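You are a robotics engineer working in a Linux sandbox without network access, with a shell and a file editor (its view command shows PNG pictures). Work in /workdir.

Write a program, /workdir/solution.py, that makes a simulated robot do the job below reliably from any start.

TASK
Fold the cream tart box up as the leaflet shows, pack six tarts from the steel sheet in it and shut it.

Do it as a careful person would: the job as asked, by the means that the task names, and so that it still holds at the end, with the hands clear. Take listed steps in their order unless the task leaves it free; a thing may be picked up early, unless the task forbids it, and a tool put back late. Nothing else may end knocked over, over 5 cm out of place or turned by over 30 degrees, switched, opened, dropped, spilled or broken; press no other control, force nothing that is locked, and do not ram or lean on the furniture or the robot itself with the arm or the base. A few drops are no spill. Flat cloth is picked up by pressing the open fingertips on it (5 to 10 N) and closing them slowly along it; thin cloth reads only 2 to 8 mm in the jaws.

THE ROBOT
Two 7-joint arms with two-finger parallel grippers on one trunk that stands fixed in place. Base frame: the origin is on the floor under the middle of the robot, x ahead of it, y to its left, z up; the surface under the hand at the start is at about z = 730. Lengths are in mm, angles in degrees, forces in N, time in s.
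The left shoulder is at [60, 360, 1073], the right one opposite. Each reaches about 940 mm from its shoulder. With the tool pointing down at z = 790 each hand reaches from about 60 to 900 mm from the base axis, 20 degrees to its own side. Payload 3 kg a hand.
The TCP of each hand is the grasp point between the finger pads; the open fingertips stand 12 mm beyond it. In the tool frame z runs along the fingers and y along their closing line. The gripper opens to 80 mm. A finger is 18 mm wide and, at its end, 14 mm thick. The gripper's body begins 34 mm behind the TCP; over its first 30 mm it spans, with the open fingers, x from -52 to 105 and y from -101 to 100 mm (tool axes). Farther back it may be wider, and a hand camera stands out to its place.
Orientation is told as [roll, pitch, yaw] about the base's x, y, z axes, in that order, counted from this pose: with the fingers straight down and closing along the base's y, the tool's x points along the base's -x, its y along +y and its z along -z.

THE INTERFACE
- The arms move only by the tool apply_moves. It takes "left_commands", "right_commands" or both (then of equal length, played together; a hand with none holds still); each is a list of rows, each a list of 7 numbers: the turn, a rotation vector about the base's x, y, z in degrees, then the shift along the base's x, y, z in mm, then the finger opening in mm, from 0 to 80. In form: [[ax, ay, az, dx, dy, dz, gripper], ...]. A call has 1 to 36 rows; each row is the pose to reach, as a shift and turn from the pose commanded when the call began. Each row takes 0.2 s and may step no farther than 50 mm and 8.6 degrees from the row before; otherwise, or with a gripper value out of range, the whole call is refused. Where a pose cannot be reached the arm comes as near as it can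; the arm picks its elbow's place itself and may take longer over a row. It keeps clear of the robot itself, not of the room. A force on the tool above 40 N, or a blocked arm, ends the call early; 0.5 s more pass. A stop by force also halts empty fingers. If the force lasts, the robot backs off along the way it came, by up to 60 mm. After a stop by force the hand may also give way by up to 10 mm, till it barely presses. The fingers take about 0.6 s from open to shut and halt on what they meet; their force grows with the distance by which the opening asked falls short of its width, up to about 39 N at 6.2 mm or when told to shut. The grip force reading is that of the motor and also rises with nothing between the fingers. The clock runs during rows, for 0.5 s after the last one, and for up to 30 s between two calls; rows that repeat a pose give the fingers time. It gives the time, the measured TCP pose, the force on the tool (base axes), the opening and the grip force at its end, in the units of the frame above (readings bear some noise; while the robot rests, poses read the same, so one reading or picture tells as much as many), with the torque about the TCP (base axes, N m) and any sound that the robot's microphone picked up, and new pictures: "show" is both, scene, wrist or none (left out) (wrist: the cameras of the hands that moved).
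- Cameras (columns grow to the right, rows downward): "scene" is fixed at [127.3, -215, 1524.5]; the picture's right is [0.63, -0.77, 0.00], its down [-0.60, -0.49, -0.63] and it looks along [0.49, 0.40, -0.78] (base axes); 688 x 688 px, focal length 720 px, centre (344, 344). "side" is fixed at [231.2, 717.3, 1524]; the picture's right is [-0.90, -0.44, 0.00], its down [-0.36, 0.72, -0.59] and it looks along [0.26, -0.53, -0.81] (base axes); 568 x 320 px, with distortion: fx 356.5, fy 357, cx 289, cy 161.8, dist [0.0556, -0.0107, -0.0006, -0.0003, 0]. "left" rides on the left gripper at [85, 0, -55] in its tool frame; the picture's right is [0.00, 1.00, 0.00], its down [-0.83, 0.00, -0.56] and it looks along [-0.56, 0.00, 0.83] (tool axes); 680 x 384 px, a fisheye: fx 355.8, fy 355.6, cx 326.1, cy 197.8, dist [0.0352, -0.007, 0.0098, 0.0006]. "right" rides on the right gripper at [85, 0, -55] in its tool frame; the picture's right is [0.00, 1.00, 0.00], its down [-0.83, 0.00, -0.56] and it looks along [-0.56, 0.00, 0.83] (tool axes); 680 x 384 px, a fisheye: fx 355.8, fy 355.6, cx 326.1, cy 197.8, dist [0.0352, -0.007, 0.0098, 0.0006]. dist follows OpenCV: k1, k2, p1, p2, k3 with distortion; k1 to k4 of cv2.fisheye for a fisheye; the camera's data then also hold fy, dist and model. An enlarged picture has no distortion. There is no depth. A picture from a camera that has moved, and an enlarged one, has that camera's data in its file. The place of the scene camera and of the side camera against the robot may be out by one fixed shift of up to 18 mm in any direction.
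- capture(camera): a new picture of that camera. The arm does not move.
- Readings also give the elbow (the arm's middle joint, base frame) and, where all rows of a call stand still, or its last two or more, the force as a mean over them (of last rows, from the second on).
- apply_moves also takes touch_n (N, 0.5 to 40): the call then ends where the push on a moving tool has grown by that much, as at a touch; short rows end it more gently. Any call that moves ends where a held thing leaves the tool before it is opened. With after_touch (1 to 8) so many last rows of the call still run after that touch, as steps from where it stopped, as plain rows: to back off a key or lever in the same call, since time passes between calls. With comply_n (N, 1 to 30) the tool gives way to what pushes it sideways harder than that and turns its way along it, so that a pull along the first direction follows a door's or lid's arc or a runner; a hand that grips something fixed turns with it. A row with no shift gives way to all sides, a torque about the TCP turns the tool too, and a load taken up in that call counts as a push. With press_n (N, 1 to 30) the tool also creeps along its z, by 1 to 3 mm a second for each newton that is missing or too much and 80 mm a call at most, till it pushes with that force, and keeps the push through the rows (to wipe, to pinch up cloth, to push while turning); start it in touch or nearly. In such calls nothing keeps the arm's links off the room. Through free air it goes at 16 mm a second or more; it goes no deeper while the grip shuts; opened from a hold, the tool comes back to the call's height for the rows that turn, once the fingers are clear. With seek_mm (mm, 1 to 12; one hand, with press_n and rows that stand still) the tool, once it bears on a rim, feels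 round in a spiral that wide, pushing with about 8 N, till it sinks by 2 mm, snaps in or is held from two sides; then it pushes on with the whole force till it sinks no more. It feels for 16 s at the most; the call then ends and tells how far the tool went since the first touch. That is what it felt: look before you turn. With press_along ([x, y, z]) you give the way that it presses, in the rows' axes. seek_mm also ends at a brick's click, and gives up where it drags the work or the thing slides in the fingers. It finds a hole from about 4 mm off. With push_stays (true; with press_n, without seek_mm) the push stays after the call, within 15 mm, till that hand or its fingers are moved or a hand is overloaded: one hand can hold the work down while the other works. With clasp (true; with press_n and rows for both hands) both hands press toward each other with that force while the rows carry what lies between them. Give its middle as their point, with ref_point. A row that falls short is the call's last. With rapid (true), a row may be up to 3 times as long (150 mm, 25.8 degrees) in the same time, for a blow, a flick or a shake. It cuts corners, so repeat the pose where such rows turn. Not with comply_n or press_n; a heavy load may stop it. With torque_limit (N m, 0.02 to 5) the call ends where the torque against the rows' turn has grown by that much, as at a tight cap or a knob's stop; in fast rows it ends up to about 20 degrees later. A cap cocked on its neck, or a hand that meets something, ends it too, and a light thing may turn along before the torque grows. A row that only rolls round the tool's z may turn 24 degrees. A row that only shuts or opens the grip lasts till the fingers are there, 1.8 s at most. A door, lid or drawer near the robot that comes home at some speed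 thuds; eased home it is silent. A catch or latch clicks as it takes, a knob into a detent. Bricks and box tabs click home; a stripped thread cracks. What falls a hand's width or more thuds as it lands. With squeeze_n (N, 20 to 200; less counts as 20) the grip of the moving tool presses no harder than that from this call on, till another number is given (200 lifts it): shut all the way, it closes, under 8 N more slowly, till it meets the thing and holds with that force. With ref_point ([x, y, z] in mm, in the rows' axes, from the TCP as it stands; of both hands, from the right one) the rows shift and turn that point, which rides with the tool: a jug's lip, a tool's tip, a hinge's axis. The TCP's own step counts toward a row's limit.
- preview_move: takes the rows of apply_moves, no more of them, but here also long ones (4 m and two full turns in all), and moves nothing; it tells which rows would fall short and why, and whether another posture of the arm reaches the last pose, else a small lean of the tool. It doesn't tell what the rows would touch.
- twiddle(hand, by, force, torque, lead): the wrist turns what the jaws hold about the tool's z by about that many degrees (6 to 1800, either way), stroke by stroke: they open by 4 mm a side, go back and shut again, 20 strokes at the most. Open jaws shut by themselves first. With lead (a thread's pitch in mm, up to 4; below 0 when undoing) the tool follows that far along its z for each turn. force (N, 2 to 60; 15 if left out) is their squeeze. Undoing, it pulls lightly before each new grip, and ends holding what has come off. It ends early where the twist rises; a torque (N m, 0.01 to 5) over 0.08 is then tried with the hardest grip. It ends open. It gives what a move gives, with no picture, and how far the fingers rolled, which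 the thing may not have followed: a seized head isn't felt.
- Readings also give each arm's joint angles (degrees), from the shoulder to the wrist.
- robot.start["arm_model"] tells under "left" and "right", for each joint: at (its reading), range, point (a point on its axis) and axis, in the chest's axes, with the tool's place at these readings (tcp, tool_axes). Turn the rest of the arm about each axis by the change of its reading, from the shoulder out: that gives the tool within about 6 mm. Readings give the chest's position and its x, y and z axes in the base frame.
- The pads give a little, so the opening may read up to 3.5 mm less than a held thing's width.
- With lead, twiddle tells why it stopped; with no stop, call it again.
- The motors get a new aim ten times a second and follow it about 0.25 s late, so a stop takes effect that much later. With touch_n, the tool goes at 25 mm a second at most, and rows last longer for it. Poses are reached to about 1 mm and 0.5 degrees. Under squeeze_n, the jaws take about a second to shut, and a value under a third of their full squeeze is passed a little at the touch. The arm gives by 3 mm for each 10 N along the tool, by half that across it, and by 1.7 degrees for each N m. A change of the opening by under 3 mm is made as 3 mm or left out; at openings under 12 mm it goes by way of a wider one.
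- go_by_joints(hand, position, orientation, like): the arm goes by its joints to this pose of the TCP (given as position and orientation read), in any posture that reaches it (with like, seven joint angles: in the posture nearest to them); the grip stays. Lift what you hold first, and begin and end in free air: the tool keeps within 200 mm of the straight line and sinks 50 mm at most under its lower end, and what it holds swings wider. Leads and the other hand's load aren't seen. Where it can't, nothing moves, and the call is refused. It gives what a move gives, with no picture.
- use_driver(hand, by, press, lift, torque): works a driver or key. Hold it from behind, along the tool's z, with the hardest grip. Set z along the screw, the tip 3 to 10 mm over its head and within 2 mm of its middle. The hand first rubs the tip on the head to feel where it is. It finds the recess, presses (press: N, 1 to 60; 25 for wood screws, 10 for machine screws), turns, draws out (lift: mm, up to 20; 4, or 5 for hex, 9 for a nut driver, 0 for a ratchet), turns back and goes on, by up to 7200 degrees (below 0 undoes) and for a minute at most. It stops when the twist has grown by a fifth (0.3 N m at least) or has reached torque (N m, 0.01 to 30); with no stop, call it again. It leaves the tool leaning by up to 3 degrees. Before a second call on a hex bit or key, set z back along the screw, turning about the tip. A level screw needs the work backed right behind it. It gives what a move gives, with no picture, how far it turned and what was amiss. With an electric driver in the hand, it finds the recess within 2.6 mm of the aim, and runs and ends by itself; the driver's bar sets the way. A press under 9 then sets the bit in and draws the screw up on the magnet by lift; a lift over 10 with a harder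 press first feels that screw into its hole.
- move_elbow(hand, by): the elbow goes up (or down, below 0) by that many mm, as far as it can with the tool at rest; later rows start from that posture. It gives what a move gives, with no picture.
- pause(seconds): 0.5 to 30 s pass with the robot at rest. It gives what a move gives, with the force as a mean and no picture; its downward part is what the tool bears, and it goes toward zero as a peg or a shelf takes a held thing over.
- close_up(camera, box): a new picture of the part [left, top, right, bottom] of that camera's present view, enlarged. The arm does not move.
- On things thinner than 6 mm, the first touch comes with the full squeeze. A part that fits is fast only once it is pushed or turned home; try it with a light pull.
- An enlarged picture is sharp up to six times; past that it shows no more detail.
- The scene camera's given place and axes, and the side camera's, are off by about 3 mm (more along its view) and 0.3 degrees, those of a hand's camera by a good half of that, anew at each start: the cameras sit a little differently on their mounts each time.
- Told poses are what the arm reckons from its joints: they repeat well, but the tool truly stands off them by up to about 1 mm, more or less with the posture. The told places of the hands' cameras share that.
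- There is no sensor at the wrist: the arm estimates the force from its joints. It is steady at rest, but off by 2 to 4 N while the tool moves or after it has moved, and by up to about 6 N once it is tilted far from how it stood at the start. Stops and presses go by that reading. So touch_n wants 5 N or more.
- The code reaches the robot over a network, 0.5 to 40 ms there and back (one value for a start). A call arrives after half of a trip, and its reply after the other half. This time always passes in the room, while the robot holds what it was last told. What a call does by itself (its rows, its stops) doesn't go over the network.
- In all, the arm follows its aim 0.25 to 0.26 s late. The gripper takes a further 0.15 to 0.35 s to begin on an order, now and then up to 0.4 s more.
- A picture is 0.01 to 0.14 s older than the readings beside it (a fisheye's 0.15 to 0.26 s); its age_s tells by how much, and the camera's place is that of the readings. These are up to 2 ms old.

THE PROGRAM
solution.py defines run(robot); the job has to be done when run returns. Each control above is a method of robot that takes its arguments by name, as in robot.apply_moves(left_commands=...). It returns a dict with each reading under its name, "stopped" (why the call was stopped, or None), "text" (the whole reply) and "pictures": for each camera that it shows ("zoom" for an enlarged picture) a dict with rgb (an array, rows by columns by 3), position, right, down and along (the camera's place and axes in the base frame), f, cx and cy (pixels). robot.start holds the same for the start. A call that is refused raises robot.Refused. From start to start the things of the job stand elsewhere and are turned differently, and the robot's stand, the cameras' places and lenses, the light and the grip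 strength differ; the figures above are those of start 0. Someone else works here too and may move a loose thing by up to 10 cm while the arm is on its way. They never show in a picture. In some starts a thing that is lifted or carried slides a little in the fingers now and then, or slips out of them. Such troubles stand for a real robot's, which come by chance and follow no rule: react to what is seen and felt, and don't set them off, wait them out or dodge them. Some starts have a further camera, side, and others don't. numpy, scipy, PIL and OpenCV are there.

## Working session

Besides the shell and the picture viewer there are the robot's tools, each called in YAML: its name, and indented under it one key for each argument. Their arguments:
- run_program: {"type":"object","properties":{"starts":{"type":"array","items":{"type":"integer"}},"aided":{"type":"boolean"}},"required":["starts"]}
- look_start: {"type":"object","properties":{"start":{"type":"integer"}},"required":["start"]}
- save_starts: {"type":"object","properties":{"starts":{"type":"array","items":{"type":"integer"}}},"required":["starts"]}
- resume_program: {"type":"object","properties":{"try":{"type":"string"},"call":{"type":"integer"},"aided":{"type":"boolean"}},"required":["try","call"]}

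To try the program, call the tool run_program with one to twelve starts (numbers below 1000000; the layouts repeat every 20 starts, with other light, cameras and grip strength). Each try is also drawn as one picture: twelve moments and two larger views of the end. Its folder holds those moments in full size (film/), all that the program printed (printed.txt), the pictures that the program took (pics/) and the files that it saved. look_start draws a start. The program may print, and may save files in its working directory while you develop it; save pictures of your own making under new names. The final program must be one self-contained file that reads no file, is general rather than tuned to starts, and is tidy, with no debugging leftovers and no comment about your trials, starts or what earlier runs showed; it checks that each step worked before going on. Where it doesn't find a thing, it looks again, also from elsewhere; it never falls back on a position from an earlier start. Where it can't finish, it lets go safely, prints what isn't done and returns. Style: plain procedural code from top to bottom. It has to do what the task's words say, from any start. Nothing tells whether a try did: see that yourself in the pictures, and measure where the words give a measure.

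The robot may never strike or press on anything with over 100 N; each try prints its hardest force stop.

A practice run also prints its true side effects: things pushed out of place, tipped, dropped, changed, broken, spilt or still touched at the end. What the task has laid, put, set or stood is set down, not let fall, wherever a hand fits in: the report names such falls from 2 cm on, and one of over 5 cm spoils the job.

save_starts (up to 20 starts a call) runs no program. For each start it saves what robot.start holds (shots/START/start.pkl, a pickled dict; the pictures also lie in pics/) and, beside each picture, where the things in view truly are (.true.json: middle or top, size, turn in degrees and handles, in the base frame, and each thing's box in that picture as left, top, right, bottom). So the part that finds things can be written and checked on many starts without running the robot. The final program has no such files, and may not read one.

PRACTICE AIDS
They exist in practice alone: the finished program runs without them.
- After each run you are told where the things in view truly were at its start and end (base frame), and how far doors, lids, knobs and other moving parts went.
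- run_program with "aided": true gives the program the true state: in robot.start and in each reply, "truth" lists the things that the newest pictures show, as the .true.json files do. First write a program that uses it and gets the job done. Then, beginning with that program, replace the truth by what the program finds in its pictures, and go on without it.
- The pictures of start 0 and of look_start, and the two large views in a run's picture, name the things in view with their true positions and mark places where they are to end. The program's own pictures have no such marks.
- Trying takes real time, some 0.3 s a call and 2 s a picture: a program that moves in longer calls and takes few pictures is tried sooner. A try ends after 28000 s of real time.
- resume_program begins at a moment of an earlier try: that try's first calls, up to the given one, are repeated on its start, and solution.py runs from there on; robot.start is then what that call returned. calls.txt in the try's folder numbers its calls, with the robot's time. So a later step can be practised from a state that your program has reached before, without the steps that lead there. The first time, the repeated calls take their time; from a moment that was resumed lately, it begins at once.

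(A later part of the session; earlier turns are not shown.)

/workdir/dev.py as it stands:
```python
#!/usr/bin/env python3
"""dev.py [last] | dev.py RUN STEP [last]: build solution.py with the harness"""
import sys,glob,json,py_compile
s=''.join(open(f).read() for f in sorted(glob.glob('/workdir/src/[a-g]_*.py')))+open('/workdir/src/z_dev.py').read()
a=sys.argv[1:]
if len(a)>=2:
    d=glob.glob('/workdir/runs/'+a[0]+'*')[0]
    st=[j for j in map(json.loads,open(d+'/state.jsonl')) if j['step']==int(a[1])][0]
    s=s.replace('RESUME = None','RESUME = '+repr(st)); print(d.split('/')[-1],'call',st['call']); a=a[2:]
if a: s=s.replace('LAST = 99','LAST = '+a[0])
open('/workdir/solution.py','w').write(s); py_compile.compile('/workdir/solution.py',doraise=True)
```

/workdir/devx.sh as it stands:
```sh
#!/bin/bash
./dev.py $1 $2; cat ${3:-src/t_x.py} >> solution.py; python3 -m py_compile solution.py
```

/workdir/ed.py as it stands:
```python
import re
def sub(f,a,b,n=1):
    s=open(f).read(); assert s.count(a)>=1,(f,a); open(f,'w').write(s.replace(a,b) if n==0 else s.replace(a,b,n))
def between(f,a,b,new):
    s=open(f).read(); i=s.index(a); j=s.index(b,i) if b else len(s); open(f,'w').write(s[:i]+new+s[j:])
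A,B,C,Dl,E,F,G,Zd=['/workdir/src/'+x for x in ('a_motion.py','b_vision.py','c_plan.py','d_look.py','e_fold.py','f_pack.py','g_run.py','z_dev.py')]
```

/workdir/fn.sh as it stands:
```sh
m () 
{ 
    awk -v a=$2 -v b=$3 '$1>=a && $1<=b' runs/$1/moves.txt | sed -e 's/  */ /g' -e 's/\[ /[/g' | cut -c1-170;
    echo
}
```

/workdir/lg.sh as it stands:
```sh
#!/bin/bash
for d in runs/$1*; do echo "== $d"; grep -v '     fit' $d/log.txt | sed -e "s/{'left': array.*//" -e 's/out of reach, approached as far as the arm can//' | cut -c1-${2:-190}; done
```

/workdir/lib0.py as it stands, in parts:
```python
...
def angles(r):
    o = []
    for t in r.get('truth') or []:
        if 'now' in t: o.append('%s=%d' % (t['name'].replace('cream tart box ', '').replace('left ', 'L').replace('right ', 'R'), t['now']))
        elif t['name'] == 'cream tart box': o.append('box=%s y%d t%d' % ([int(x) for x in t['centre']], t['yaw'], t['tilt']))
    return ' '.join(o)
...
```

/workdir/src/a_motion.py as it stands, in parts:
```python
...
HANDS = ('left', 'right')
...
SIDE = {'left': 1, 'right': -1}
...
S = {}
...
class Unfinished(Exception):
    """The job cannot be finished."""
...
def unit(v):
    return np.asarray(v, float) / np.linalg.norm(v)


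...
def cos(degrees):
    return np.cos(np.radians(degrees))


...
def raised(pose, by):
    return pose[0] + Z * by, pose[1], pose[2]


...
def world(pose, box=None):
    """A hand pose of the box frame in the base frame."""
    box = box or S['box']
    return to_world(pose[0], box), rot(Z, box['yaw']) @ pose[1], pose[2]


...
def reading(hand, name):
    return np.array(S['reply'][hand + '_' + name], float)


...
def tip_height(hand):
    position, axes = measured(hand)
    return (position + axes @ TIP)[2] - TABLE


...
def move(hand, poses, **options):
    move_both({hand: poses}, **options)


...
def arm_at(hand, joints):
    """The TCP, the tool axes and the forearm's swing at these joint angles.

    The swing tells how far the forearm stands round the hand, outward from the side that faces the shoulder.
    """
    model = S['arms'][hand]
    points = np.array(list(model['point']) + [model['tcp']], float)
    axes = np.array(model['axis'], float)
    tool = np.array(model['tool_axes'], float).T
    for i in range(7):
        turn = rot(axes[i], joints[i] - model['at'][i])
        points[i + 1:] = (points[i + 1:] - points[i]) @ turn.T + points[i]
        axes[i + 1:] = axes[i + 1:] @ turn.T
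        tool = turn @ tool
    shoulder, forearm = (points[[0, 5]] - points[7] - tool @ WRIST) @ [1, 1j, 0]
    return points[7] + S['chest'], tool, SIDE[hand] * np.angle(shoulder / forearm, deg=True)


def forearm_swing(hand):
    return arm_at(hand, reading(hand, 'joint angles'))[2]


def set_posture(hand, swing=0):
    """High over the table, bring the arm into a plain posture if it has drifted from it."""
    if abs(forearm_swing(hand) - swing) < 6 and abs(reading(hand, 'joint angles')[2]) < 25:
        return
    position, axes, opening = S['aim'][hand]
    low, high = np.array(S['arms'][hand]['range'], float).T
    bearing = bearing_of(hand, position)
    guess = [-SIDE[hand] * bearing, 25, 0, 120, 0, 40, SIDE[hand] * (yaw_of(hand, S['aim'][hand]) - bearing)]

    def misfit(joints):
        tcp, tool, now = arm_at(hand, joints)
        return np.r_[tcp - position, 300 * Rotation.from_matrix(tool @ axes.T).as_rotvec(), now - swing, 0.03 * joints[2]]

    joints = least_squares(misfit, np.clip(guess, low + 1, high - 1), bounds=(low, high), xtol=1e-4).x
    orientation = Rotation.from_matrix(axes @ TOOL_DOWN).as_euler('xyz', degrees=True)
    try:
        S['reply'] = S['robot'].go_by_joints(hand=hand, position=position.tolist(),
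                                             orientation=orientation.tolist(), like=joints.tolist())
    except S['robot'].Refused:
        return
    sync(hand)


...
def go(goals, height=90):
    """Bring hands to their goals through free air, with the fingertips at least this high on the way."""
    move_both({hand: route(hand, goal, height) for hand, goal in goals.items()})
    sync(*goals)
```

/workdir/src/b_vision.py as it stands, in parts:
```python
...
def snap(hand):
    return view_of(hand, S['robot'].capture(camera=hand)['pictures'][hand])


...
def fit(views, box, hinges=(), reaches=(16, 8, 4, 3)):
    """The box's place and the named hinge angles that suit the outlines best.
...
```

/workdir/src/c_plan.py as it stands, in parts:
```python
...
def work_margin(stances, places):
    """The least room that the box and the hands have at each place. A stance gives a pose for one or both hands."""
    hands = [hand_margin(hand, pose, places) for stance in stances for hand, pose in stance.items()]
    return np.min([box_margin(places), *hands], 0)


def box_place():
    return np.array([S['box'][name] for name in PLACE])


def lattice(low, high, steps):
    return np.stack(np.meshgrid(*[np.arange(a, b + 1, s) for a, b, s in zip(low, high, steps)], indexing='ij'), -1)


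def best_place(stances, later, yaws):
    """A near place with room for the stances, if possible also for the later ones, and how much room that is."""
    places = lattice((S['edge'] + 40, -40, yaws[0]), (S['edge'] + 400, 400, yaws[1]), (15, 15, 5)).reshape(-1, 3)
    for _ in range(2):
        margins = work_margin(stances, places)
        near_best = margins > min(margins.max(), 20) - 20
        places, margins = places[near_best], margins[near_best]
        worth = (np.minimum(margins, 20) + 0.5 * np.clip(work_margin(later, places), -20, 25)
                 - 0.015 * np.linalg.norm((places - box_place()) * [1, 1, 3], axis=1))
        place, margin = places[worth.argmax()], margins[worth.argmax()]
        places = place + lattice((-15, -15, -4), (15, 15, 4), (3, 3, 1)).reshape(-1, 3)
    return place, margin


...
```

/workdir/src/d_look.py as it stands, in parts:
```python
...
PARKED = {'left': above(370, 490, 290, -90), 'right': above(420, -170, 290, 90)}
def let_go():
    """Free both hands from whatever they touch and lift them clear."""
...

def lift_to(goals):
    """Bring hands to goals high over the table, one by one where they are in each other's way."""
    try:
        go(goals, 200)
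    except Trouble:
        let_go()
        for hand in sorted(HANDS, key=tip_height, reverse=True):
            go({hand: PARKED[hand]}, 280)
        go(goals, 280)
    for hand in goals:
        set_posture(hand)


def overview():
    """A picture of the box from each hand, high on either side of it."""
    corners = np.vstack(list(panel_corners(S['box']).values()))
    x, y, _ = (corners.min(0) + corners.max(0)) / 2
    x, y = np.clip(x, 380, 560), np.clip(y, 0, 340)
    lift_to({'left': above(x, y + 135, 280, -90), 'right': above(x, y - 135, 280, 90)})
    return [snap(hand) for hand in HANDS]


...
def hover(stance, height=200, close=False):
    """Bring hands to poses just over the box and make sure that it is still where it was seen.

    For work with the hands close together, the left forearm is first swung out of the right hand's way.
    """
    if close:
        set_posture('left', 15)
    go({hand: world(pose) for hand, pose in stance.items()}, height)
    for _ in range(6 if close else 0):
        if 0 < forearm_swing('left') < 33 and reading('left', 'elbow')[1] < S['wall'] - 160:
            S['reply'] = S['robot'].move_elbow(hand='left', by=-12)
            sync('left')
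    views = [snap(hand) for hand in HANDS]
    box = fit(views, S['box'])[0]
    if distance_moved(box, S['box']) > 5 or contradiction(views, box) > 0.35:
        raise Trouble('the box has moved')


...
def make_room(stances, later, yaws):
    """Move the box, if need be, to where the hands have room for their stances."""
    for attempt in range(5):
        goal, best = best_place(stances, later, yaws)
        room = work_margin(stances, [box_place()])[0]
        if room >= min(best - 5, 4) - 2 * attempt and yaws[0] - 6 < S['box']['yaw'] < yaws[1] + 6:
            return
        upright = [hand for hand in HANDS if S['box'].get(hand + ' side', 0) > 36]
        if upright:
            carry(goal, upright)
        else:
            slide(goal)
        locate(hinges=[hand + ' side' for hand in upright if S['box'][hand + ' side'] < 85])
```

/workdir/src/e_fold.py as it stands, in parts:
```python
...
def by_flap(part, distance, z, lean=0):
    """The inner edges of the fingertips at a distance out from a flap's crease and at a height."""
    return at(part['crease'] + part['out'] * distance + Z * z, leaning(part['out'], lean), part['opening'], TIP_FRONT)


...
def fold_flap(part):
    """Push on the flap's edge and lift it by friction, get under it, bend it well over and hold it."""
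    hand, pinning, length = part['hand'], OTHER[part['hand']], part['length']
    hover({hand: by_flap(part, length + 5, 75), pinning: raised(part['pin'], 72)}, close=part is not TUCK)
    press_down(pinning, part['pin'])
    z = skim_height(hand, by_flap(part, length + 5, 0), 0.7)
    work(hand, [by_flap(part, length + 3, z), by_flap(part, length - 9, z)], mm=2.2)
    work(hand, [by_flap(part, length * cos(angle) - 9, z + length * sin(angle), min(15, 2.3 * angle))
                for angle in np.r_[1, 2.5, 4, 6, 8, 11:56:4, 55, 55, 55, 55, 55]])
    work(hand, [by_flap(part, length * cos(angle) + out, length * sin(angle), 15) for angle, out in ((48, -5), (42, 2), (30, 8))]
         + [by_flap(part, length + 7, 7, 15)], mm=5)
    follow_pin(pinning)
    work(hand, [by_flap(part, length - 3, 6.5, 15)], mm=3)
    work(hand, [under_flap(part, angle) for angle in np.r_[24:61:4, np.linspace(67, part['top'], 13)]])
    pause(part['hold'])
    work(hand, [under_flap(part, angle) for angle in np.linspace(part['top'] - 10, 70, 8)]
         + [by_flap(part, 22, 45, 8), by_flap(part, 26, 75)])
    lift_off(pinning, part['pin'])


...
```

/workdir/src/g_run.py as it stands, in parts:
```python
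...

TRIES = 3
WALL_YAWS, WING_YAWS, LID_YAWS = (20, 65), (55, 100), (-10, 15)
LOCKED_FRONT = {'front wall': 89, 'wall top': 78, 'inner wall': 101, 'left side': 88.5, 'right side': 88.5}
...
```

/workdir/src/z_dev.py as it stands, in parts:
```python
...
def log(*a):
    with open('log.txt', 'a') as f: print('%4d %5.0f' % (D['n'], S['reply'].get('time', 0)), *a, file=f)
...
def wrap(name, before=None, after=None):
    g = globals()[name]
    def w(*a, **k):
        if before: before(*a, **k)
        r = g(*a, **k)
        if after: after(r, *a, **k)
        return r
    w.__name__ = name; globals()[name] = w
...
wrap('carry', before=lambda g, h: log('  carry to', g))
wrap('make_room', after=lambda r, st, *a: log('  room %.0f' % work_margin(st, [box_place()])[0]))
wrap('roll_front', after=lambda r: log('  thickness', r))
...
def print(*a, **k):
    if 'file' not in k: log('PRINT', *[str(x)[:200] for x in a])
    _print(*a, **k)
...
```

```bash
cd /workdir; cat src/b_vision.py
```

```text
# ---------------------------------------------------------------- the box as hinged panels

def band(half_width, y0, y1):
    return [(-half_width, y0), (half_width, y0), (half_width, y1), (-half_width, y1)]


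def blank_panels():
    """Each panel of the flat blank: its parent, a point of its crease, the way out from it, its outline."""
    panels = {
        'base': (None, (0, 0), X, band(91.5, -76.5, 76.5)),
        'front wall': ('base', (0, -76.5), -Y, band(92.8, -121.7, -76.5)),
        'wall top': ('front wall', (0, -121.7), -Y, band(88.5, -128.4, -121.7)),
        'inner wall': ('wall top', (0, -128.4), -Y, [(-88.5, -128.4), (88.5, -128.4), (85.7, -170.2), (-85.7, -170.2)]),
        'back wall': ('base', (0, 76.5), Y, band(91.5, 76.5, 121.5)),
        'lid': ('back wall', (0, 121.5), Y, band(87.5, 121.5, 264.5)),
        'tuck': ('lid', (0, 264.5), Y, [(-82.2, 264.5), (82.2, 264.5), (70.5, 301.2), (-70.5, 301.2)]),
    }
    for hand, s in SIDE.items():
        def mirrored(outline):
            return [(s * x, y) for x, y in outline]
        side = hand + ' side'
        panels[side] = ('base', (s * 91.5, 0), s * X, mirrored([(91.5, -73.5), (136.4, -73.5), (136.4, 73.5), (91.5, 73.5)]))
        panels[hand + ' back ear'] = (side, (0, 73.5), Y, mirrored(
            [(94.8, 73.5), (134.4, 73.5), (134.4, 106), (124, 126.1), (94.8, 126.1)]))
        panels[hand + ' front ear'] = (side, (0, -73.5), -Y, mirrored(
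            [(94.8, -73.5), (134.4, -73.5), (134.4, -111), (123.5, -130.6), (94.8, -130.6)]))
        panels[hand + ' wing'] = ('lid', (s * 86.6, 0), s * X, mirrored(
            [(86.6, 127), (98, 133), (108, 142), (117, 155), (123.7, 169), (123.7, 244), (86.6, 258.5)]))
        panels[hand + ' tab'] = ('inner wall', (0, -170.2), -Y, mirrored([(33, -170.2), (67, -170.2), (66, -173.1), (34, -173.1)]))
    return panels


PANELS = blank_panels()
SLABS = {name: np.array([(x, y, z) for z in (0, CARD) for x, y in panel[3]]) for name, panel in PANELS.items()}
PLACE = ['x', 'y', 'yaw']


def panel_frames(box):
    """For each panel, the turn and shift that take it from the flat blank into the base frame."""
    frames = {None: (rot(Z, box['yaw']), np.array([box['x'], box['y'], TABLE]))}
    for name, (parent, crease, out, _) in PANELS.items():
        turn, shift = frames[parent]
        if box.get(name):
            pivot = np.array([*crease, CARD / 2])
            fold = rot([out[1], -out[0], 0], box[name])
            turn, shift = turn @ fold, shift + turn @ (pivot - fold @ pivot)
        frames[name] = turn, shift
    return frames


def panel_corners(box):
    frames = panel_frames(box)
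    return {name: slab @ frames[name][0].T + frames[name][1] for name, slab in SLABS.items()}


# ---------------------------------------------------------------- pictures

FOCAL = 356.0
SIZE = (920, 520)
CENTRE = np.array(SIZE) / 2
CARD_WARMTH = 0.45


def straightened(picture):
    """A fisheye picture as a pinhole camera would take it, and where it has content."""
    u, v = np.meshgrid((np.arange(SIZE[0]) - CENTRE[0]) / FOCAL, (np.arange(SIZE[1]) - CENTRE[1]) / FOCAL)
    radius = np.hypot(u, v) + 1e-9
    angle = np.arctan(radius)
    scale = angle * np.polyval([*picture['dist'][3::-1], 1], angle ** 2) / radius
    column = (picture['cx'] + picture['f'] * u * scale).astype(np.float32)
    row = (picture['cy'] + picture['fy'] * v * scale).astype(np.float32)
    height, width = picture['rgb'].shape[:2]
    image = cv2.remap(picture['rgb'].astype(np.float32), column, row, cv2.INTER_LINEAR)
    return image, (column > 1) & (row > 1) & (column < width - 2) & (row < height - 2)


def view_of(hand, picture):
    """A picture as warmth: 0 on the mat, about 0.6 on grey, 1 on card and over 2 on pastry."""
    image, seen = straightened(picture)
    red, _, blue = cv2.split(cv2.GaussianBlur(image, (0, 0), 0.7) + 3)
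    ratio = np.log(red / blue)
    lit = np.sort(ratio[seen & (blue > 45)])
    bluest = lit[len(lit) // 50]
    level = float(np.median(lit[lit < bluest + 0.1]))
    if hand not in S['mat'] or level < S['mat'][hand] + 0.06:
        S['mat'][hand] = level
    level = S['mat'][hand]
    warmth = np.where(seen & (red + blue > 30), (ratio - level) / CARD_WARMTH, 0.6).astype(np.float32)
    return {'hand': hand, 'warmth': warmth, 'seen': seen, 'bright': red + blue,
            'blueness': blue - red * np.float32(np.exp(-level - CARD_WARMTH)),
            'mat': warmth < 0.3, 'card': (warmth > 0.85) & (warmth < 1.6),
            'position': np.array(picture['position'], float),
            'axes': np.array([picture['right'], picture['down'], picture['along']], float).T}


def snap(hand):
    return view_of(hand, S['robot'].capture(camera=hand)['pictures'][hand])


def camera(view, mount=None):
    """Place and axes of a view's camera, corrected for how it sits on its mount."""
    mount = S['mount'][view['hand']] if mount is None else mount
    return (view['position'] + view['axes'] @ mount[:3],
            view['axes'] @ Rotation.from_rotvec(np.radians(mount[3:6])).as_matrix())


def project(place, points):
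    local = (points - place[0]) @ place[1]
    return CENTRE + FOCAL * local[..., :2] / np.maximum(local[..., 2:], 15)


def sample(image, pixels, outside):
    pixels = np.clip(pixels, -9, 9999).astype(np.float32)
    return cv2.remap(image, pixels[..., 0], pixels[..., 1], cv2.INTER_LINEAR, borderValue=outside)


def filled(polygons, size):
    mask = np.zeros(size[::-1], np.uint8)
    for polygon in polygons:
        cv2.fillConvexPoly(mask, cv2.convexHull(np.round(polygon * 8).astype(np.int32)), 1, shift=3)
    return mask


# ---------------------------------------------------------------- fitting the box to pictures

def outline_points(view, box):
    """Points of the model's outer outline in a view: their panels, flat places, pixels and outward normals."""
    place = camera(view)
    pixels = {name: project(place, corners) for name, corners in panel_corners(box).items()}
    covered = filled(pixels.values(), SIZE).astype(np.float32)
    frames = panel_frames(box)
    owners, flat, spots, normals = [], [], [], []
    for index, (name, corners) in enumerate(pixels.items()):
        hull = cv2.convexHull(corners.astype(np.float32), returnPoints=False)[:, 0]
        for i, j in zip(hull, np.roll(hull, -1)):
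            along = corners[j] - corners[i]
            count = int(min(np.linalg.norm(along), 900) / 5)
            if count:
                points = SLABS[name][i] + (np.arange(count)[:, None] + 0.5) / count * (SLABS[name][j] - SLABS[name][i])
                normal = unit([along[1], -along[0]])
                owners += [index] * count
                flat.append(points)
                spots.append(project(place, points @ frames[name][0].T + frames[name][1]))
                normals += [normal * np.sign(normal @ (corners[i] - corners.mean(0)))] * count
    if not owners:
        return np.zeros(0, int), np.zeros((0, 3)), np.zeros((0, 2)), np.zeros((0, 2))
    flat, spots, normals = np.vstack(flat), np.vstack(spots), np.array(normals)
    beyond = spots[:, None] + normals[:, None] * np.array([2.0, 4.0, 6.0])[:, None]
    keep = (sample(covered, beyond, 1).max(1) < 0.5) & (sample(view['seen'].astype(np.float32), beyond, 0).min(1) > 0.9)
    return np.array(owners)[keep], flat[keep], spots[keep], normals[keep]


def edge_matches(view, box, reach):
    """For each outline point, the nearest place along its normal where card gives way to mat."""
    owners, flat, spots, normals = outline_points(view, box)
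    if not len(owners):
        return owners, flat, spots, normals
    steps = np.arange(-reach - 4, reach + 4.1, 0.5)
    pixels = spots[:, None] + normals[:, None] * steps[:, None]
    warmth, blueness = sample(view['warmth'], pixels, 0.6), sample(view['blueness'], pixels, 0)
    k = np.arange(8, len(steps) - 9)
    half = (blueness[:, k + 6] + blueness[:, k + 8]) / 4
    inside = np.maximum(warmth[:, k - 5], warmth[:, k - 8])
    crossing = ((blueness[:, k] < half) & (blueness[:, k + 1] >= half) & (inside > 0.8) & (inside < 1.7)
                & (warmth[:, k + 6] < 0.35) & (warmth[:, k + 8] < 0.3))
    best = np.where(crossing, abs(steps[k]), np.inf).argmin(1)
    rows = np.arange(len(best))
    low, high = blueness[rows, k[best]], blueness[rows, k[best] + 1]
    offset = steps[k[best]] + 0.5 * (half[rows, best] - low) / np.maximum(high - low, 1e-3)
    found = crossing[rows, best]
    return owners[found], flat[found], (spots + normals * offset[:, None])[found], normals[found]


def edge_errors(box, views, matches, mounts):
    frames = panel_frames(box)
    turns = np.array([frames[name][0] for name in PANELS])
    shifts = np.array([frames[name][1] for name in PANELS])
    errors = []
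    for view, (owners, flat, edges, normals) in zip(views, matches):
        mount = mounts[view['hand']]
        pixels = project(camera(view, mount), np.einsum('nij,nj->ni', turns[owners], flat) + shifts[owners])
        errors.append(((edges - pixels) * normals).sum(1) - mount[6])
    return np.concatenate(errors)


def fit(views, box, hinges=(), reaches=(16, 8, 4, 3)):
    """The box's place and the named hinge angles that suit the outlines best.

    Also gives the number of outline points that agree and how far the place may be off, in mm.
    """
    names = PLACE + list(hinges)
    first = np.array([box.get(name, 0.0) for name in names], float)
    leeway = np.array([15, 15, 8] + [12] * len(hinges), float)
    values = first
    for reach in reaches:
        matches = [edge_matches(view, {**box, **dict(zip(names, values))}, reach) for view in views]

        def misfit(v):
            return np.r_[edge_errors({**box, **dict(zip(names, v))}, views, matches, S['mount']), (v - first) / leeway]

        result = least_squares(misfit, values, loss='cauchy', f_scale=reach / 4, max_nfev=12)
        values = result.x
    spread = np.sqrt(np.diag(np.linalg.pinv(result.jac.T @ result.jac)))
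    agreeing = int((abs(result.fun[:-len(names)]) < 1.5).sum())
    return {**box, **dict(zip(names, values.tolist()))}, agreeing, float(np.linalg.norm(spread[:3] * [1, 1, 2.5]))


def calibrate(views, box):
    """Find the mounts of both hand cameras together with the place of the flat blank."""
    leeway = np.tile([2, 2, 2, 0.25, 0.25, 0.25, 1], 2)
    values = np.r_[[box[name] for name in PLACE], S['mount']['left'], S['mount']['right']]
    for reach in (8, 4, 3):
        matches = [edge_matches(view, box, reach) for view in views]

        def misfit(v):
            mounts = {'left': v[3:10], 'right': v[10:]}
            return np.r_[edge_errors(dict(zip(PLACE, v)), views, matches, mounts), 3 * v[3:] / leeway]

        values = least_squares(misfit, values, loss='soft_l1', f_scale=reach / 4, max_nfev=12).x
        box = dict(zip(PLACE, values.tolist()))
        S['mount'] = {'left': values[3:10], 'right': values[10:]}
    return box


# ---------------------------------------------------------------- the table from above

CELL = 4.0
GRID = np.stack(np.meshgrid(np.arange(100, 1100, CELL), np.arange(-480, 1000, CELL), indexing='ij'), -1)


def from_above(view, key, places=GRID, height=0.0, outside=0.0):
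    points = np.concatenate([places, np.full(places.shape[:-1] + (1,), TABLE + height)], -1)
    place = camera(view)
    ahead = (points - place[0]) @ place[1][:, 2] > 15
    return np.where(ahead, sample(view[key].astype(np.float32), project(place, points), outside), outside)


def correlate(image, kernel):
    return cv2.filter2D(image.astype(np.float32), -1, kernel.astype(np.float32), borderType=cv2.BORDER_CONSTANT)


def search(views, box, yaws):
    """The place where the box's shadow on the table covers most card and has most mat around it."""
    maps = [(from_above(view, 'card'), from_above(view, 'mat')) for view in views]
    best = (-np.inf, box)
    for yaw in yaws:
        corners = panel_corners({**box, 'yaw': yaw}).values()
        score = 0
        for view, (card, mat) in zip(views, maps):
            eye = camera(view)[0]
            shadows = [eye + (c - eye) * (eye[2] - TABLE) / np.maximum(eye[2] - c[:, 2:], 40) for c in corners]
            shape = filled([((s[:, :2] - [box['x'], box['y']]) / CELL + 90)[:, ::-1] for s in shadows], (181, 181))
            ring = cv2.dilate(shape, np.ones((7, 7), np.uint8)) - shape
            score = score + correlate(card, shape - 3.0 * ring) + correlate(mat, 3.0 * ring - 2.0 * shape)
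        if score.max() > best[0]:
            x, y = GRID[np.unravel_index(score.argmax(), score.shape)]
            best = score.max(), {**box, 'x': x, 'y': y, 'yaw': float(yaw)}
    return best[1]


def contradiction(views, box):
    """The share of the model's outline that the pictures clearly show to be elsewhere."""
    wrong = right = 0
    for view in views:
        _, _, spots, normals = outline_points(view, box)
        if len(spots):
            inner, outer = sample(view['warmth'], spots[:, None] + normals[:, None] * [[-4], [4]], 0.6).T
            eye, axes = camera(view)
            rays = np.c_[(spots - CENTRE) / FOCAL, np.ones(len(spots))] @ axes.T
            over_table = eye[0] + rays[:, 0] * (TABLE - eye[2]) / rays[:, 2] > S.get('edge', 0) + 12
            wrong += ((inner < 0.3) | ((outer > 0.95) & (outer < 1.5) & over_table)).sum()
            right += ((inner > 0.8) & (outer < 0.3)).sum()
    return wrong / max(wrong + right, 1)


def scan_hinges(views, box, choices):
    """Of several sets of hinge angles, the first that covers about as much card and as little mat as any."""
    worth = [view['card'] - 2.0 * view['mat'] for view in views]
    scores = []
    for choice in choices:
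        corners = panel_corners({**box, **choice}).values()
        scores.append(sum((filled([project(camera(view), c) for c in corners], SIZE) * w).sum()
                          for view, w in zip(views, worth)))
    return {**box, **choices[int(np.argmax(np.array(scores) > max(scores) - 150))]}


def find_tarts(view, height):
    """The middles of the round pastry tops in a view, taken to lie at this height over the table."""
    origin = view['position'][:2] - 400
    places = origin + np.stack(np.meshgrid(np.arange(800.0), np.arange(800.0), indexing='ij'), -1)
    warmth = from_above(view, 'warmth', places, height)
    pastry = cv2.morphologyEx((warmth > 1.75).astype(np.uint8), cv2.MORPH_CLOSE, np.ones((3, 3), np.uint8))
    tarts = []
    for contour in cv2.findContours(pastry, cv2.RETR_EXTERNAL, cv2.CHAIN_APPROX_NONE)[0]:
        (column, row), radius = cv2.minEnclosingCircle(contour)
        moments = cv2.moments(contour)
        if 16 < radius < 27 and moments['m00'] > 0.72 * np.pi * radius ** 2:
            tarts.append(origin + [moments['m01'] / moments['m00'], moments['m10'] / moments['m00']])
    return tarts


def read_table(views):
    """Find the table's near edge, the wall to the left and the leaflet's foot from where the mat shows."""
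    mat = np.max([from_above(view, 'mat') for view in views], 0) > 0.9
    mat = cv2.morphologyEx(mat.astype(np.uint8), cv2.MORPH_OPEN, np.ones((3, 3), np.uint8)) > 0
    columns, rows = mat.sum(0) > 25, mat.sum(1) > 25
    if not columns.any() or not rows.any():
        raise Trouble('the mat is not in view')
    S['edge'] = np.percentile(GRID[mat.argmax(0)[columns], 0, 0], 25) - CELL / 2
    S['wall'] = np.percentile(GRID[0, -1 - mat[:, ::-1].argmax(1)[rows], 1], 90)
    blank = filled([((c[:, :2] - GRID[0, 0]) / CELL)[:, ::-1] for c in panel_corners(S['box']).values()], mat.shape[::-1])
    known = cv2.dilate(blank, np.ones((3, 3), np.uint8)) > 0
    known |= sheet_distance(np.dstack([GRID, np.full(mat.shape, TABLE)])) < 4
    seen = np.max([from_above(view, 'seen') for view in views], 0) > 0.9
    evidence = np.where(mat | known, 1.0, -1.0 * seen) * (GRID[..., 0] > S['edge'] + 150)
    offsets = (np.indices((141, 141)).transpose(1, 2, 0) - 70) * CELL
    best = -np.inf
    for yaw in np.arange(-40, 41, 2.0):
        depth, across = offsets @ [cos(yaw), sin(yaw)], abs(offsets @ [-sin(yaw), cos(yaw)])
        stand = (depth > 0) & (depth < 40) & (across < 210)
        around = (depth > -40) & (depth < 40) & (across < 250) & ~stand
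        score = correlate(evidence, around - 1.5 * stand)
        if score.max() > best:
            best = score.max()
            S['leaflet'] = (*GRID[np.unravel_index(score.argmax(), score.shape)], yaw)
```

```bash
cd /workdir; cp -r src src_ctx8; cat > e1.py <<'EOF'
from ed import *
sub(A,'''"""The TCP, the tool axes and the forearm's swing at these joint angles.
''','''"""The TCP, the tool axes, the elbow and the forearm's swing at these joint angles.
''')
sub(A,"return points[7] + S['chest'], tool, SIDE[hand] * np.angle(shoulder / forearm, deg=True)","return points[7] + S['chest'], tool, points[3] + S['chest'], SIDE[hand] * np.angle(shoulder / forearm, deg=True)")
sub(A,"return arm_at(hand, reading(hand, 'joint angles'))[2]","return arm_at(hand, reading(hand, 'joint angles'))[3]")
sub(A,'''"""High over the table, bring the arm into a plain posture if it has drifted from it."""''','''"""High over the table, give the arm a plain posture with this swing, as far as the wall lets it."""''')
sub(A,'''        tcp, tool, now = arm_at(hand, joints)
        return np.r_[tcp - position, 300 * Rotation.from_matrix(tool @ axes.T).as_rotvec(), now - swing, 0.03 * joints[2]]
''','''        tcp, tool, elbow, now = arm_at(hand, joints)
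        return np.r_[3 * (tcp - position), 900 * Rotation.from_matrix(tool @ axes.T).as_rotvec(), now - swing,
                     max(0, elbow[1] + 135 - S.get('wall', 650)), 0.03 * joints[2]]
''')
between(Dl,"    if close:\n        set_posture","    views = [snap(hand) for hand in HANDS]\n    box = fit(views, S['box'])[0]\n    if distance",'''    if close:
        go({hand: world(raised(pose, 65)) for hand, pose in stance.items()}, height)
        set_posture('left', 50)
    go({hand: world(pose) for hand, pose in stance.items()}, 0 if close else height)
''')
EOF
python3 e1.py; sed -n '/^def hover/,/^def gather/p' src/d_look.py; ./devx.sh 070_start33 1
```

```text
def hover(stance, height=200, close=False):
    """Bring hands to poses just over the box and make sure that it is still where it was seen.

    For work with the hands close together, the left forearm is first swung out of the right hand's way.
    """
    if close:
        go({hand: world(raised(pose, 65)) for hand, pose in stance.items()}, height)
        set_posture('left', 50)
    go({hand: world(pose) for hand, pose in stance.items()}, 0 if close else height)
    views = [snap(hand) for hand in HANDS]
    box = fit(views, S['box'])[0]
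    if distance_moved(box, S['box']) > 5 or contradiction(views, box) > 0.35:
        raise Trouble('the box has moved')


def gather_tarts(views):
070_start33 call 12
```

resume_program:
  try: "070_start33"
  call: 22
  aided: true

```text
start 33: the program ran to its end; ended at 266 s after 186 calls; force stops 0; side effects: none; picture: runs/075_start33/film.png
truly, at the start (base frame, mm): cream tart box middle [538.0, 154.0, 731.0], turned 34.0 degrees; tart middle [364.0, -165.0, 744.0], turned 94.0 degrees; cream tart box inside top [537.0, 155.0, 733.0], turned 34.0 degrees; tart middle [432.0, -192.0, 744.0], turned 144.0 degrees; tart middle [391.0, -96.0, 744.0], turned 69.0 degrees; tart middle [500.0, -218.0, 744.0], turned -166.0 degrees; tart middle [527.0, -149.0, 744.0], turned 169.0 degrees; tart middle [459.0, -123.0, 744.0], turned 119.0 degrees; cream tart box right side middle [632.0, 218.0, 731.0], turned to 0.0 degrees (shut 90.0, open 0.0); basket middle [455.0, -425.0, 748.0], turned -90.0 degrees; cream tart box right back ear middle [576.0, 299.0, 731.0], turned to 0.0 degrees (shut 90.0, open 0.0); cream tart box right front ear middle [690.0, 134.0, 731.0], turned to -0.0 degrees (shut 90.0, open 0.0); steel sheet middle [446.0, -157.0, 734.0], turned -111.0 degrees; cream tart box back wall middle [482.0, 236.0, 731.0], turned to -0.0 degrees (shut 90.0, open 0.0); cream tart box front wall middle [594.0, 72.0, 731.0], turned to -0.0 degrees (shut 90.0, open 0.0); cream tart box wall top middle [609.0, 50.0, 731.0], turned to -0.0 degrees (shut 90.0, open 0.0)
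truly, at the end (base frame, mm): cream tart box middle [481.0, 188.0, 731.0], turned 21.0 degrees; tart middle [364.0, -165.0, 744.0], turned 94.0 degrees; cream tart box inside top [481.0, 190.0, 733.0], turned 21.0 degrees; tart middle [432.0, -192.0, 744.0], turned 144.0 degrees; tart middle [391.0, -96.0, 744.0], turned 69.0 degrees; tart middle [500.0, -218.0, 744.0], turned -166.0 degrees; tart middle [527.0, -149.0, 744.0], turned 169.0 degrees; tart middle [459.0, -123.0, 744.0], turned 119.0 degrees; cream tart box lid middle [413.0, 369.0, 732.0], turned to 0.0 degrees (shut 90.0, open 0.0); cream tart box right lid wing middle [509.0, 409.0, 732.0], turned to 0.1 degrees (shut 90.0, open 0.0); cream tart box front wall middle [517.0, 95.0, 732.0], turned to 0.0 degrees (shut 90.0, open 0.0); cream tart box left front ear middle [411.0, 53.0, 732.0], turned to 0.1 degrees (shut 90.0, open 0.0); cream tart box wall top middle [526.0, 71.0, 732.0], turned to -0.0 degrees (shut 90.0, open 0.0); cream tart box left side middle [375.0, 148.0, 732.0], turned to 0.2 degrees (shut 90.0, open 0.0); cream tart box back wall middle [446.0, 281.0, 731.0], turned to -0.0 degrees (shut 90.0, open 0.0); cream tart box inner wall middle [535.0, 48.0, 732.0], turned to -0.0 degrees (shut 90.0, open 0.0)
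truly, parts that move: cream tart box right side turns from 90 (shut) to 0 (open) degrees: 0 at the start, 0 to 0.1 on the way, 0.1 at the end; cream tart box right back ear turns from 90 (shut) to 0 (open) degrees: 0 at the start, 0 to 0.2 on the way, 0.2 at the end; cream tart box right front ear turns from 90 (shut) to 0 (open) degrees: -0 at the start, -0 to 0.1 on the way, 0.1 at the end; cream tart box back wall turns from 90 (shut) to 0 (open) degrees: -0 at the start, -0 to 0.1 on the way, -0 at the end; cream tart box front wall turns from 90 (shut) to 0 (open) degrees: -0 at the start, -0 to -0 on the way, 0 at the end; cream tart box wall top turns from 90 (shut) to 0 (open) degrees: -0 at the start, -0 to -0 on the way, -0 at the end; cream tart box lid turns from 90 (shut) to 0 (open) degrees: 0 at the start, 0 to 0 on the way, 0 at the end; cream tart box right lid wing turns from 90 (shut) to 0 (open) degrees: 0 at the start, 0 to 0.1 on the way, 0.1 at the end
The box is folded, packed and shut.
```

```bash
cd /workdir; ./lg.sh 075 400; . fn.sh; m 075_start33 1 48
```

```text
== runs/075_start33
  36    56 base z0 1.5 sw 51 pin 3.5 x-132.4 z1.3 F-12,5 a-0.0 | x-131.9 z1.2 F-10,1 a0.1 | x-131.6 z2.2 F-10,1 a1.2 | x-131.1 z3.7 F-9,-1 a2.8 | x-131.0 z5.3 F-8,0 a4.6 | x-130.9 z7.7 F-8,-1 a7.5
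  43    72   located moved 1.9 (472.8 188.1 19.5)  | TRUE (474 189 20 t0) 
  67    95 nolean z0 1.6 sw 51 pin 2.6 x-132.8 z1.3 F-14,5 a-0.0 | x-132.8 z1.3 F-14,3 a-0.0 | x-132.8 z1.9 F-12,1 a0.7 | x-132.6 z2.9 F-12,0 a1.8 | x-132.4 z4.7 F-12,-1 a4.2 | x-132.0 z7.4 F-12,-1 a7.7
  74   110   located moved 0.9 (473.5 187.7 19.6)  | TRUE (475 189 20 t0) 
  98   133 p14 z0 1.4 sw 50 pin 5.3 x-129.8 z1.4 F-18,6 a-0.1 | x-129.3 z1.5 F-16,3 a-0.0 | x-128.9 z2.1 F-16,3 a0.9 | x-128.7 z3.2 F-15,2 a2.2 | x-128.2 z5.2 F-15,1 a4.0 | x-128.3 z7.8 F-14,-1 a7.3
 105   148   located moved 2.4 (475.3 187.8 20.0)  | TRUE (477 189 20 t0) 
 129   172 p14nolean z0 1.5 sw 50 pin 4.7 x-129.3 z1.2 F-18,7 a-0.0 | x-129.3 z1.2 F-17,5 a-0.0 | x-129.2 z1.3 F-16,3 a-0.0 | x-129.0 z1.7 F-15,1 a0.5 | x-129.0 z3.8 F-14,0 a3.4 | x-128.6 z6.6 F-14,0 a6.6
 136   187   located moved 1.8 (477.1 187.9 20.0)  | TRUE (478 189 20 t0) 
 160   211 p14lean5 z0 1.6 sw 50 pin 4.9 x-130.4 z1.1 F-19,6 a-0.1 | x-130.0 z1.1 F-18,2 a0.1 | x-129.9 z1.8 F-18,1 a1.0 | x-129.7 z2.3 F-18,-1 a1.5 | x-129.6 z3.4 F-19,-0 a2.7 | x-129.3 z7.1 F-18,0 a7.2
 167   226   located moved 0.8 (477.7 188.0 20.1)  | TRUE (479 189 20 t0) 
 191   250 p18 z0 0.7 sw 50 pin 6.1 x-128.0 z1.0 F-25,8 a-0.1 | x-127.8 z1.2 F-21,4 a0.1 | x-127.6 z1.9 F-21,3 a1.1 | x-127.4 z3.3 F-20,3 a2.5 | x-127.0 z4.8 F-20,3 a4.2 | x-126.7 z7.4 F-19,1 a7.4
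 198   266   located moved 3.8 (480.3 187.6 20.9)  | TRUE (481 188 21 t0) 
 198   266 PRINT The box is folded, packed and shut.
13 36.8 go L* [62.8 39.8 139.7] F [-0.4 1.3 -0.5] g79.5/0.0 sw 0 ey 333 | R* [-151.1 -25. 140. ] F [1.5 1.1 0.1] g60.0/0.2 sw -3 ey -207 | 
15 41.8 go L* [62. 39.8 74.7] F [1.9 0.7 0.5] g79.5/0.2 sw 45 ey 535 | R* [-150.9 -25. 75.3] F [1.1 1. -0.4] g60.0/0.2 sw -4 ey -172 | 
18 43.5 press_down L* [61.6 39.7 6.1] F [1.9 2.3 -1.1] g79.5/0.1 sw 50 ey 533 | R [-150.9 -25. 75.4] F [1.1 0.8 -0.3] g60.0/0.2 sw -4 ey -172 | 
19 45.0 press_down L* [61.6 39.7 3.1] F [-2. 5.5 19.1] g79.8/0.2 sw 51 ey 532 | R [-151.1 -24.9 75.5] F [0.9 0.7 -0.4] g60.0/0.0 sw -4 ey -172 | 
20 45.7 press_down L* [61.6 39.7 3.1] F [-2.4 6. 22. ] g79.8/0.4 sw 51 ey 532 | R [-151.1 -24.9 75.5] F [1.2 0.9 -0.5] g60.0/0.2 sw -4 ey -172 | 
21 47.2 skim_height L [61.6 39.7 3.1] F [-2.2 5.6 22.1] g79.8/0.3 sw 51 ey 532 | R* [-150.5 -25. 2.3] F [-1. 3. 1.] g60.0/0.1 sw -5 ey -134 | 
22 49.1 skim_height L [61.7 39.6 3.1] F [-2. 5.8 21.8] g79.8/0.4 sw 51 ey 532 | R* [-149.9 -24.5 0.4] F [-1. 0.1 7.7] g59.5/0.0 sw -5 ey -133 | 
23 50.2 skim_height L [61.7 39.6 3.1] F [-2.2 5.9 22. ] g79.8/0.2 sw 51 ey 532 | R* [-149.8 -24.8 0.7] F [0.2 2.7 0.6] g60.0/0.0 sw -5 ey -133 | 
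24 52.1 experiment L [64.6 39.4 3. ] F [4.6 3.2 19.6] g79.8/1.0 sw 51 ey 532 | R* [-141.4 -25.3 1.3] F [-12.5 -2.1 4.8] g60.0/0.1 sw -5 ey -133 | 
25 52.8 experiment L [64.7 39.5 3. ] F [4.8 3.3 19.7] g79.8/0.3 sw 51 ey 532 | R* [-141.4 -25.3 1.3] F [-12.3 -2.2 4.8] g60.0/0.0 sw -5 ey -133 | 
27 53.6 experiment L [65.1 39.4 3. ] F [5.5 3. 19.1] g79.8/0.2 sw 51 ey 532 | R* [-140.9 -25.2 0.8] F [-9.9 -0.1 0.9] g59.8/0.1 sw -4 ey -130 | 
29 54.3 experiment L [64.9 39.3 3. ] F [5.5 3.3 20.5] g79.8/0.6 sw 51 ey 532 | R* [-140.6 -25.4 1.3] F [-9.7 -1.7 1.4] g59.8/0.0 sw -2 ey -127 | 
31 55.0 experiment L [64.9 39.3 3. ] F [6.5 2. 18. ] g79.8/0.2 sw 51 ey 532 | R* [-140. -25.1 2.2] F [-8.7 -0.1 -1.2] g59.8/0.0 sw 0 ey -120 | 
33 55.7 experiment L [65.1 39.2 3. ] F [6.3 2.7 19.3] g79.8/0.7 sw 51 ey 532 | R* [-139.6 -25.3 2.9] F [-8.1 -0.7 0.2] g59.8/0.0 sw 3 ey -111 | 
35 56.5 experiment L [65.1 39.2 3. ] F [6.4 2.6 19.2] g79.8/0.4 sw 51 ey 532 | R* [-139.6 -25.1 5.3] F [-8.2 0.2 -1.4] g59.8/0.1 sw 3 ey -112 | 
37 60.6 experiment L [65.2 39.1 3. ] F [5.9 2.8 19.6] g79.8/0.1 sw 51 ey 531 | R* [-153.4 -24.6 74.7] F [0.1 -0.6 0.4] g60.0/0.1 sw -3 ey -173 | 
38 61.9 lift_off L* [61.7 40.2 6.4] F [0.1 0.9 -1.6] g79.5/0.0 sw 51 ey 536 | R [-153.1 -24.6 74.5] F [0. -0.5 0.9] g60.0/0.1 sw -3 ey -173 | 
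39 63.2 lift_off L* [61.8 39.6 82.4] F [0.4 1.4 -0.9] g79.5/0.0 sw 45 ey 537 | R [-153.1 -24.6 74.4] F [0.4 -0.9 0.8] g60.0/0.1 sw -3 ey -173 | 
40 66.9 go L* [47.5 189. 280. ] F [0.3 0.9 0.2] g79.5/0.0 sw 33 ey 563 | R* [-40.5 -66.1 279.5] F [1.5 2.4 -1.2] g80.0/0.1 sw -0 ey -238 | 
44 75.2 go L* [62.1 39.8 140.2] F [0.3 0.9 0.3] g79.5/0.1 sw -0 ey 333 | R* [-150.5 -24.5 139.8] F [1.7 1.1 0.5] g60.0/0.1 sw -2 ey -208 | 
46 80.2 go L* [61.9 40.4 74.9] F [-0.1 1.6 0.2] g79.5/0.0 sw 45 ey 536 | R* [-150.4 -25.6 75.2] F [-0.5 2. -1.3] g60.0/0.1 sw -3 ey -174 | 
```

```bash
cd /workdir; cat > e1.py <<'EOF'
from ed import *
between(Dl,"def lift_to(goals):","def overview",'''def draw_back(hand):
    """Take a hand up and toward its own shoulder, and from there to its parking place."""
    position, axes, opening = S['aim'][hand]
    home = unit((S['shoulder'][hand] - position) * [1, 1, 0])
    move(hand, [(position + home * back + Z * max(0, height - tip_height(hand)), axes, opening)
                for back, height in ((20, 160), (70, 240))])
    go({hand: PARKED[hand]}, 280)
    set_posture(hand)


def lift_to(goals):
    """Bring hands to goals high over the table, one by one where they are in each other's way."""
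    for order in ((), HANDS, HANDS[::-1], HANDS):
        try:
            for hand in order:
                draw_back(hand)
            go(goals, 280 if order else 200)
            break
        except Trouble as trouble:
            print('On lifting the hands:', trouble)
            let_go()
    else:
        raise Unfinished('the hands cannot be lifted clear')
    for hand in goals:
        set_posture(hand)


''')
sub(C,'''def best_place(stances, later, yaws):
    """A near place with room for the stances, if possible also for the later ones, and how much room that is."""
    places = lattice((S['edge'] + 40, -40, yaws[0]), (S['edge'] + 400, 400, yaws[1]), (15, 15, 5)).reshape(-1, 3)
    for _ in range(2):
        margins = work_margin(stances, places)
''','''def step_margin(stances, yaws, places):
    """Room for a step whose stances suit the arms best while the box's turn lies in a range."""
    yaw = np.asarray(places)[:, 2]
    return np.minimum(work_margin(stances, places), 20 + 1.5 * np.minimum(yaw - yaws[0], yaws[1] - yaw))


def best_place(stances, later, yaws):
    """A near place with room for the stances, if possible also for the later ones, and how much room that is."""
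    places = lattice((S['edge'] + 40, -40, yaws[0] - 15), (S['edge'] + 400, 400, yaws[1] + 15), (15, 15, 5)).reshape(-1, 3)
    for _ in range(2):
        margins = step_margin(stances, yaws, places)
''')
sub(Dl,'''        room = work_margin(stances, [box_place()])[0]
        if room >= min(best - 5, 4) - 2 * attempt and yaws[0] - 6 < S['box']['yaw'] < yaws[1] + 6:
''','''        if step_margin(stances, yaws, [box_place()])[0] >= min(best - 5, 4) - 2 * attempt:
''')
sub(E,"by_flap(part, length - 9, z)], mm=2.2)","by_flap(part, length - 11, z)], mm=2.2)")
sub(E,"length * cos(angle) - 9, z + length","length * cos(angle) - np.interp(angle, [15, 40], [11, 9]), z + length")
sub(G,"TRIES = 3\nWALL_YAWS, WING_YAWS, LID_YAWS = (20, 65), (55, 100), (-10, 15)","TRIES = 5\nWALL_YAWS, WING_YAWS, LID_YAWS = (28, 60), (65, 95), (-5, 10)")
sub(Zd,"wrap('make_room', after=lambda r, st, *a: log('  room %.0f' % work_margin(st, [box_place()])[0]))","wrap('make_room', after=lambda r, st, la, y: log('  room %.0f %.0f' % (work_margin(st, [box_place()])[0], step_margin(st, y, [box_place()])[0])))")
EOF
python3 e1.py; cat t6.py
```

```text
exec(open('off.py').read())
import pickle
L=pickle.load(open('layouts.pkl','rb'))
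def why(st,p):
    P=p[None]; c=[('box',box_margin(P)[0])]
    for i,s in enumerate(st):
        c+=[(f'{h[0]}{i}',hand_margin(h,q,P)[0]) for h,q in s.items()]
    return ' '.join('%s:%.0f'%kv for kv in sorted(c,key=lambda kv:kv[1])[:3])
for s,l in L.items():
    reset(); S.update(l); S['sheet top']=26; S['wall']=max(S['wall'],650); print(s,'edge',S['edge'],'leaflet',np.array(S['leaflet']),box_place())
    walls=[flap_stances(p) for p in SIDES]+[ear_stances(p) for p in EARS]+[front_stances()]
    lid=back_stances()+pack_stances()+shut_stances()
    J=[(p['name'],walls[i],sum(walls[i+1:],[]),WALL_YAWS,{p['name']:80}) for i,p in enumerate(SIDES+EARS)]+[('front',walls[6],[],WALL_YAWS,LOCKED_FRONT)]
    J+=[(p['name'],flap_stances(p),flap_stances(WINGS[1]),WING_YAWS,{p['name']:90}) for p in WINGS]+[('tuck',flap_stances(TUCK),lid,LID_YAWS,{'tuck':65}),('back',back_stances(),lid,LID_YAWS,{'back wall':35}),('pack',pack_stances(),lid,LID_YAWS,{}),('shut',shut_stances(),[],LID_YAWS,{})]
    for name,st,later,yaws,upd in J:
        if name=='shut': S['sheet top']=10
        t=time.time(); goal,best=best_place(st,later,yaws); room=work_margin(st,[box_place()])[0]
        if not(room>=min(best-5,4) and yaws[0]-6<S['box']['yaw']<yaws[1]+6):
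            S['box']={**S['box'],**dict(zip(PLACE,goal))}; print('   %-16s room %.0f -> %s %.0f %.1fs  %s'%(name,room,goal,best,time.time()-t,why(st,goal)))
        elif room<4: print('   %-16s stays %.0f'%(name,room))
        S['box']={**S['box'],**upd}
```

```bash
cd /workdir; sed -i "s/room=work_margin(st,\[box_place()\])\[0\]/room=step_margin(st,yaws,[box_place()])[0]/; s/if not(room>=min(best-5,4) and yaws\[0\]-6<S\['box'\]\['yaw'\]<yaws\[1\]+6):/if not(room>=min(best-5,4)):/" t6.py; time python3 t6.py > t6.out; grep -c . t6.out; awk '/edge/{l=$1} /->/{ n=split($0,a,"]"); split(a[2],b," "); if (b[1]+0<8) print l, $0}' t6.out | cut -c1-130; ./dev.py
```

```text
39
20    left front ear   room -144 -> [445. 233.  14.] -1 0.1s  box:-1 r0:-1 l0:17
21    left front ear   room -154 -> [372. 284.  16.] 2 0.1s  l0:8 l1:8 l2:8
25    right back ear   room -59 -> [386. 248.  18.] -8 0.1s  r0:-8 r1:-8 r2:-8
real	0m6.820s
user	0m6.018s
sys	0m0.962s
```

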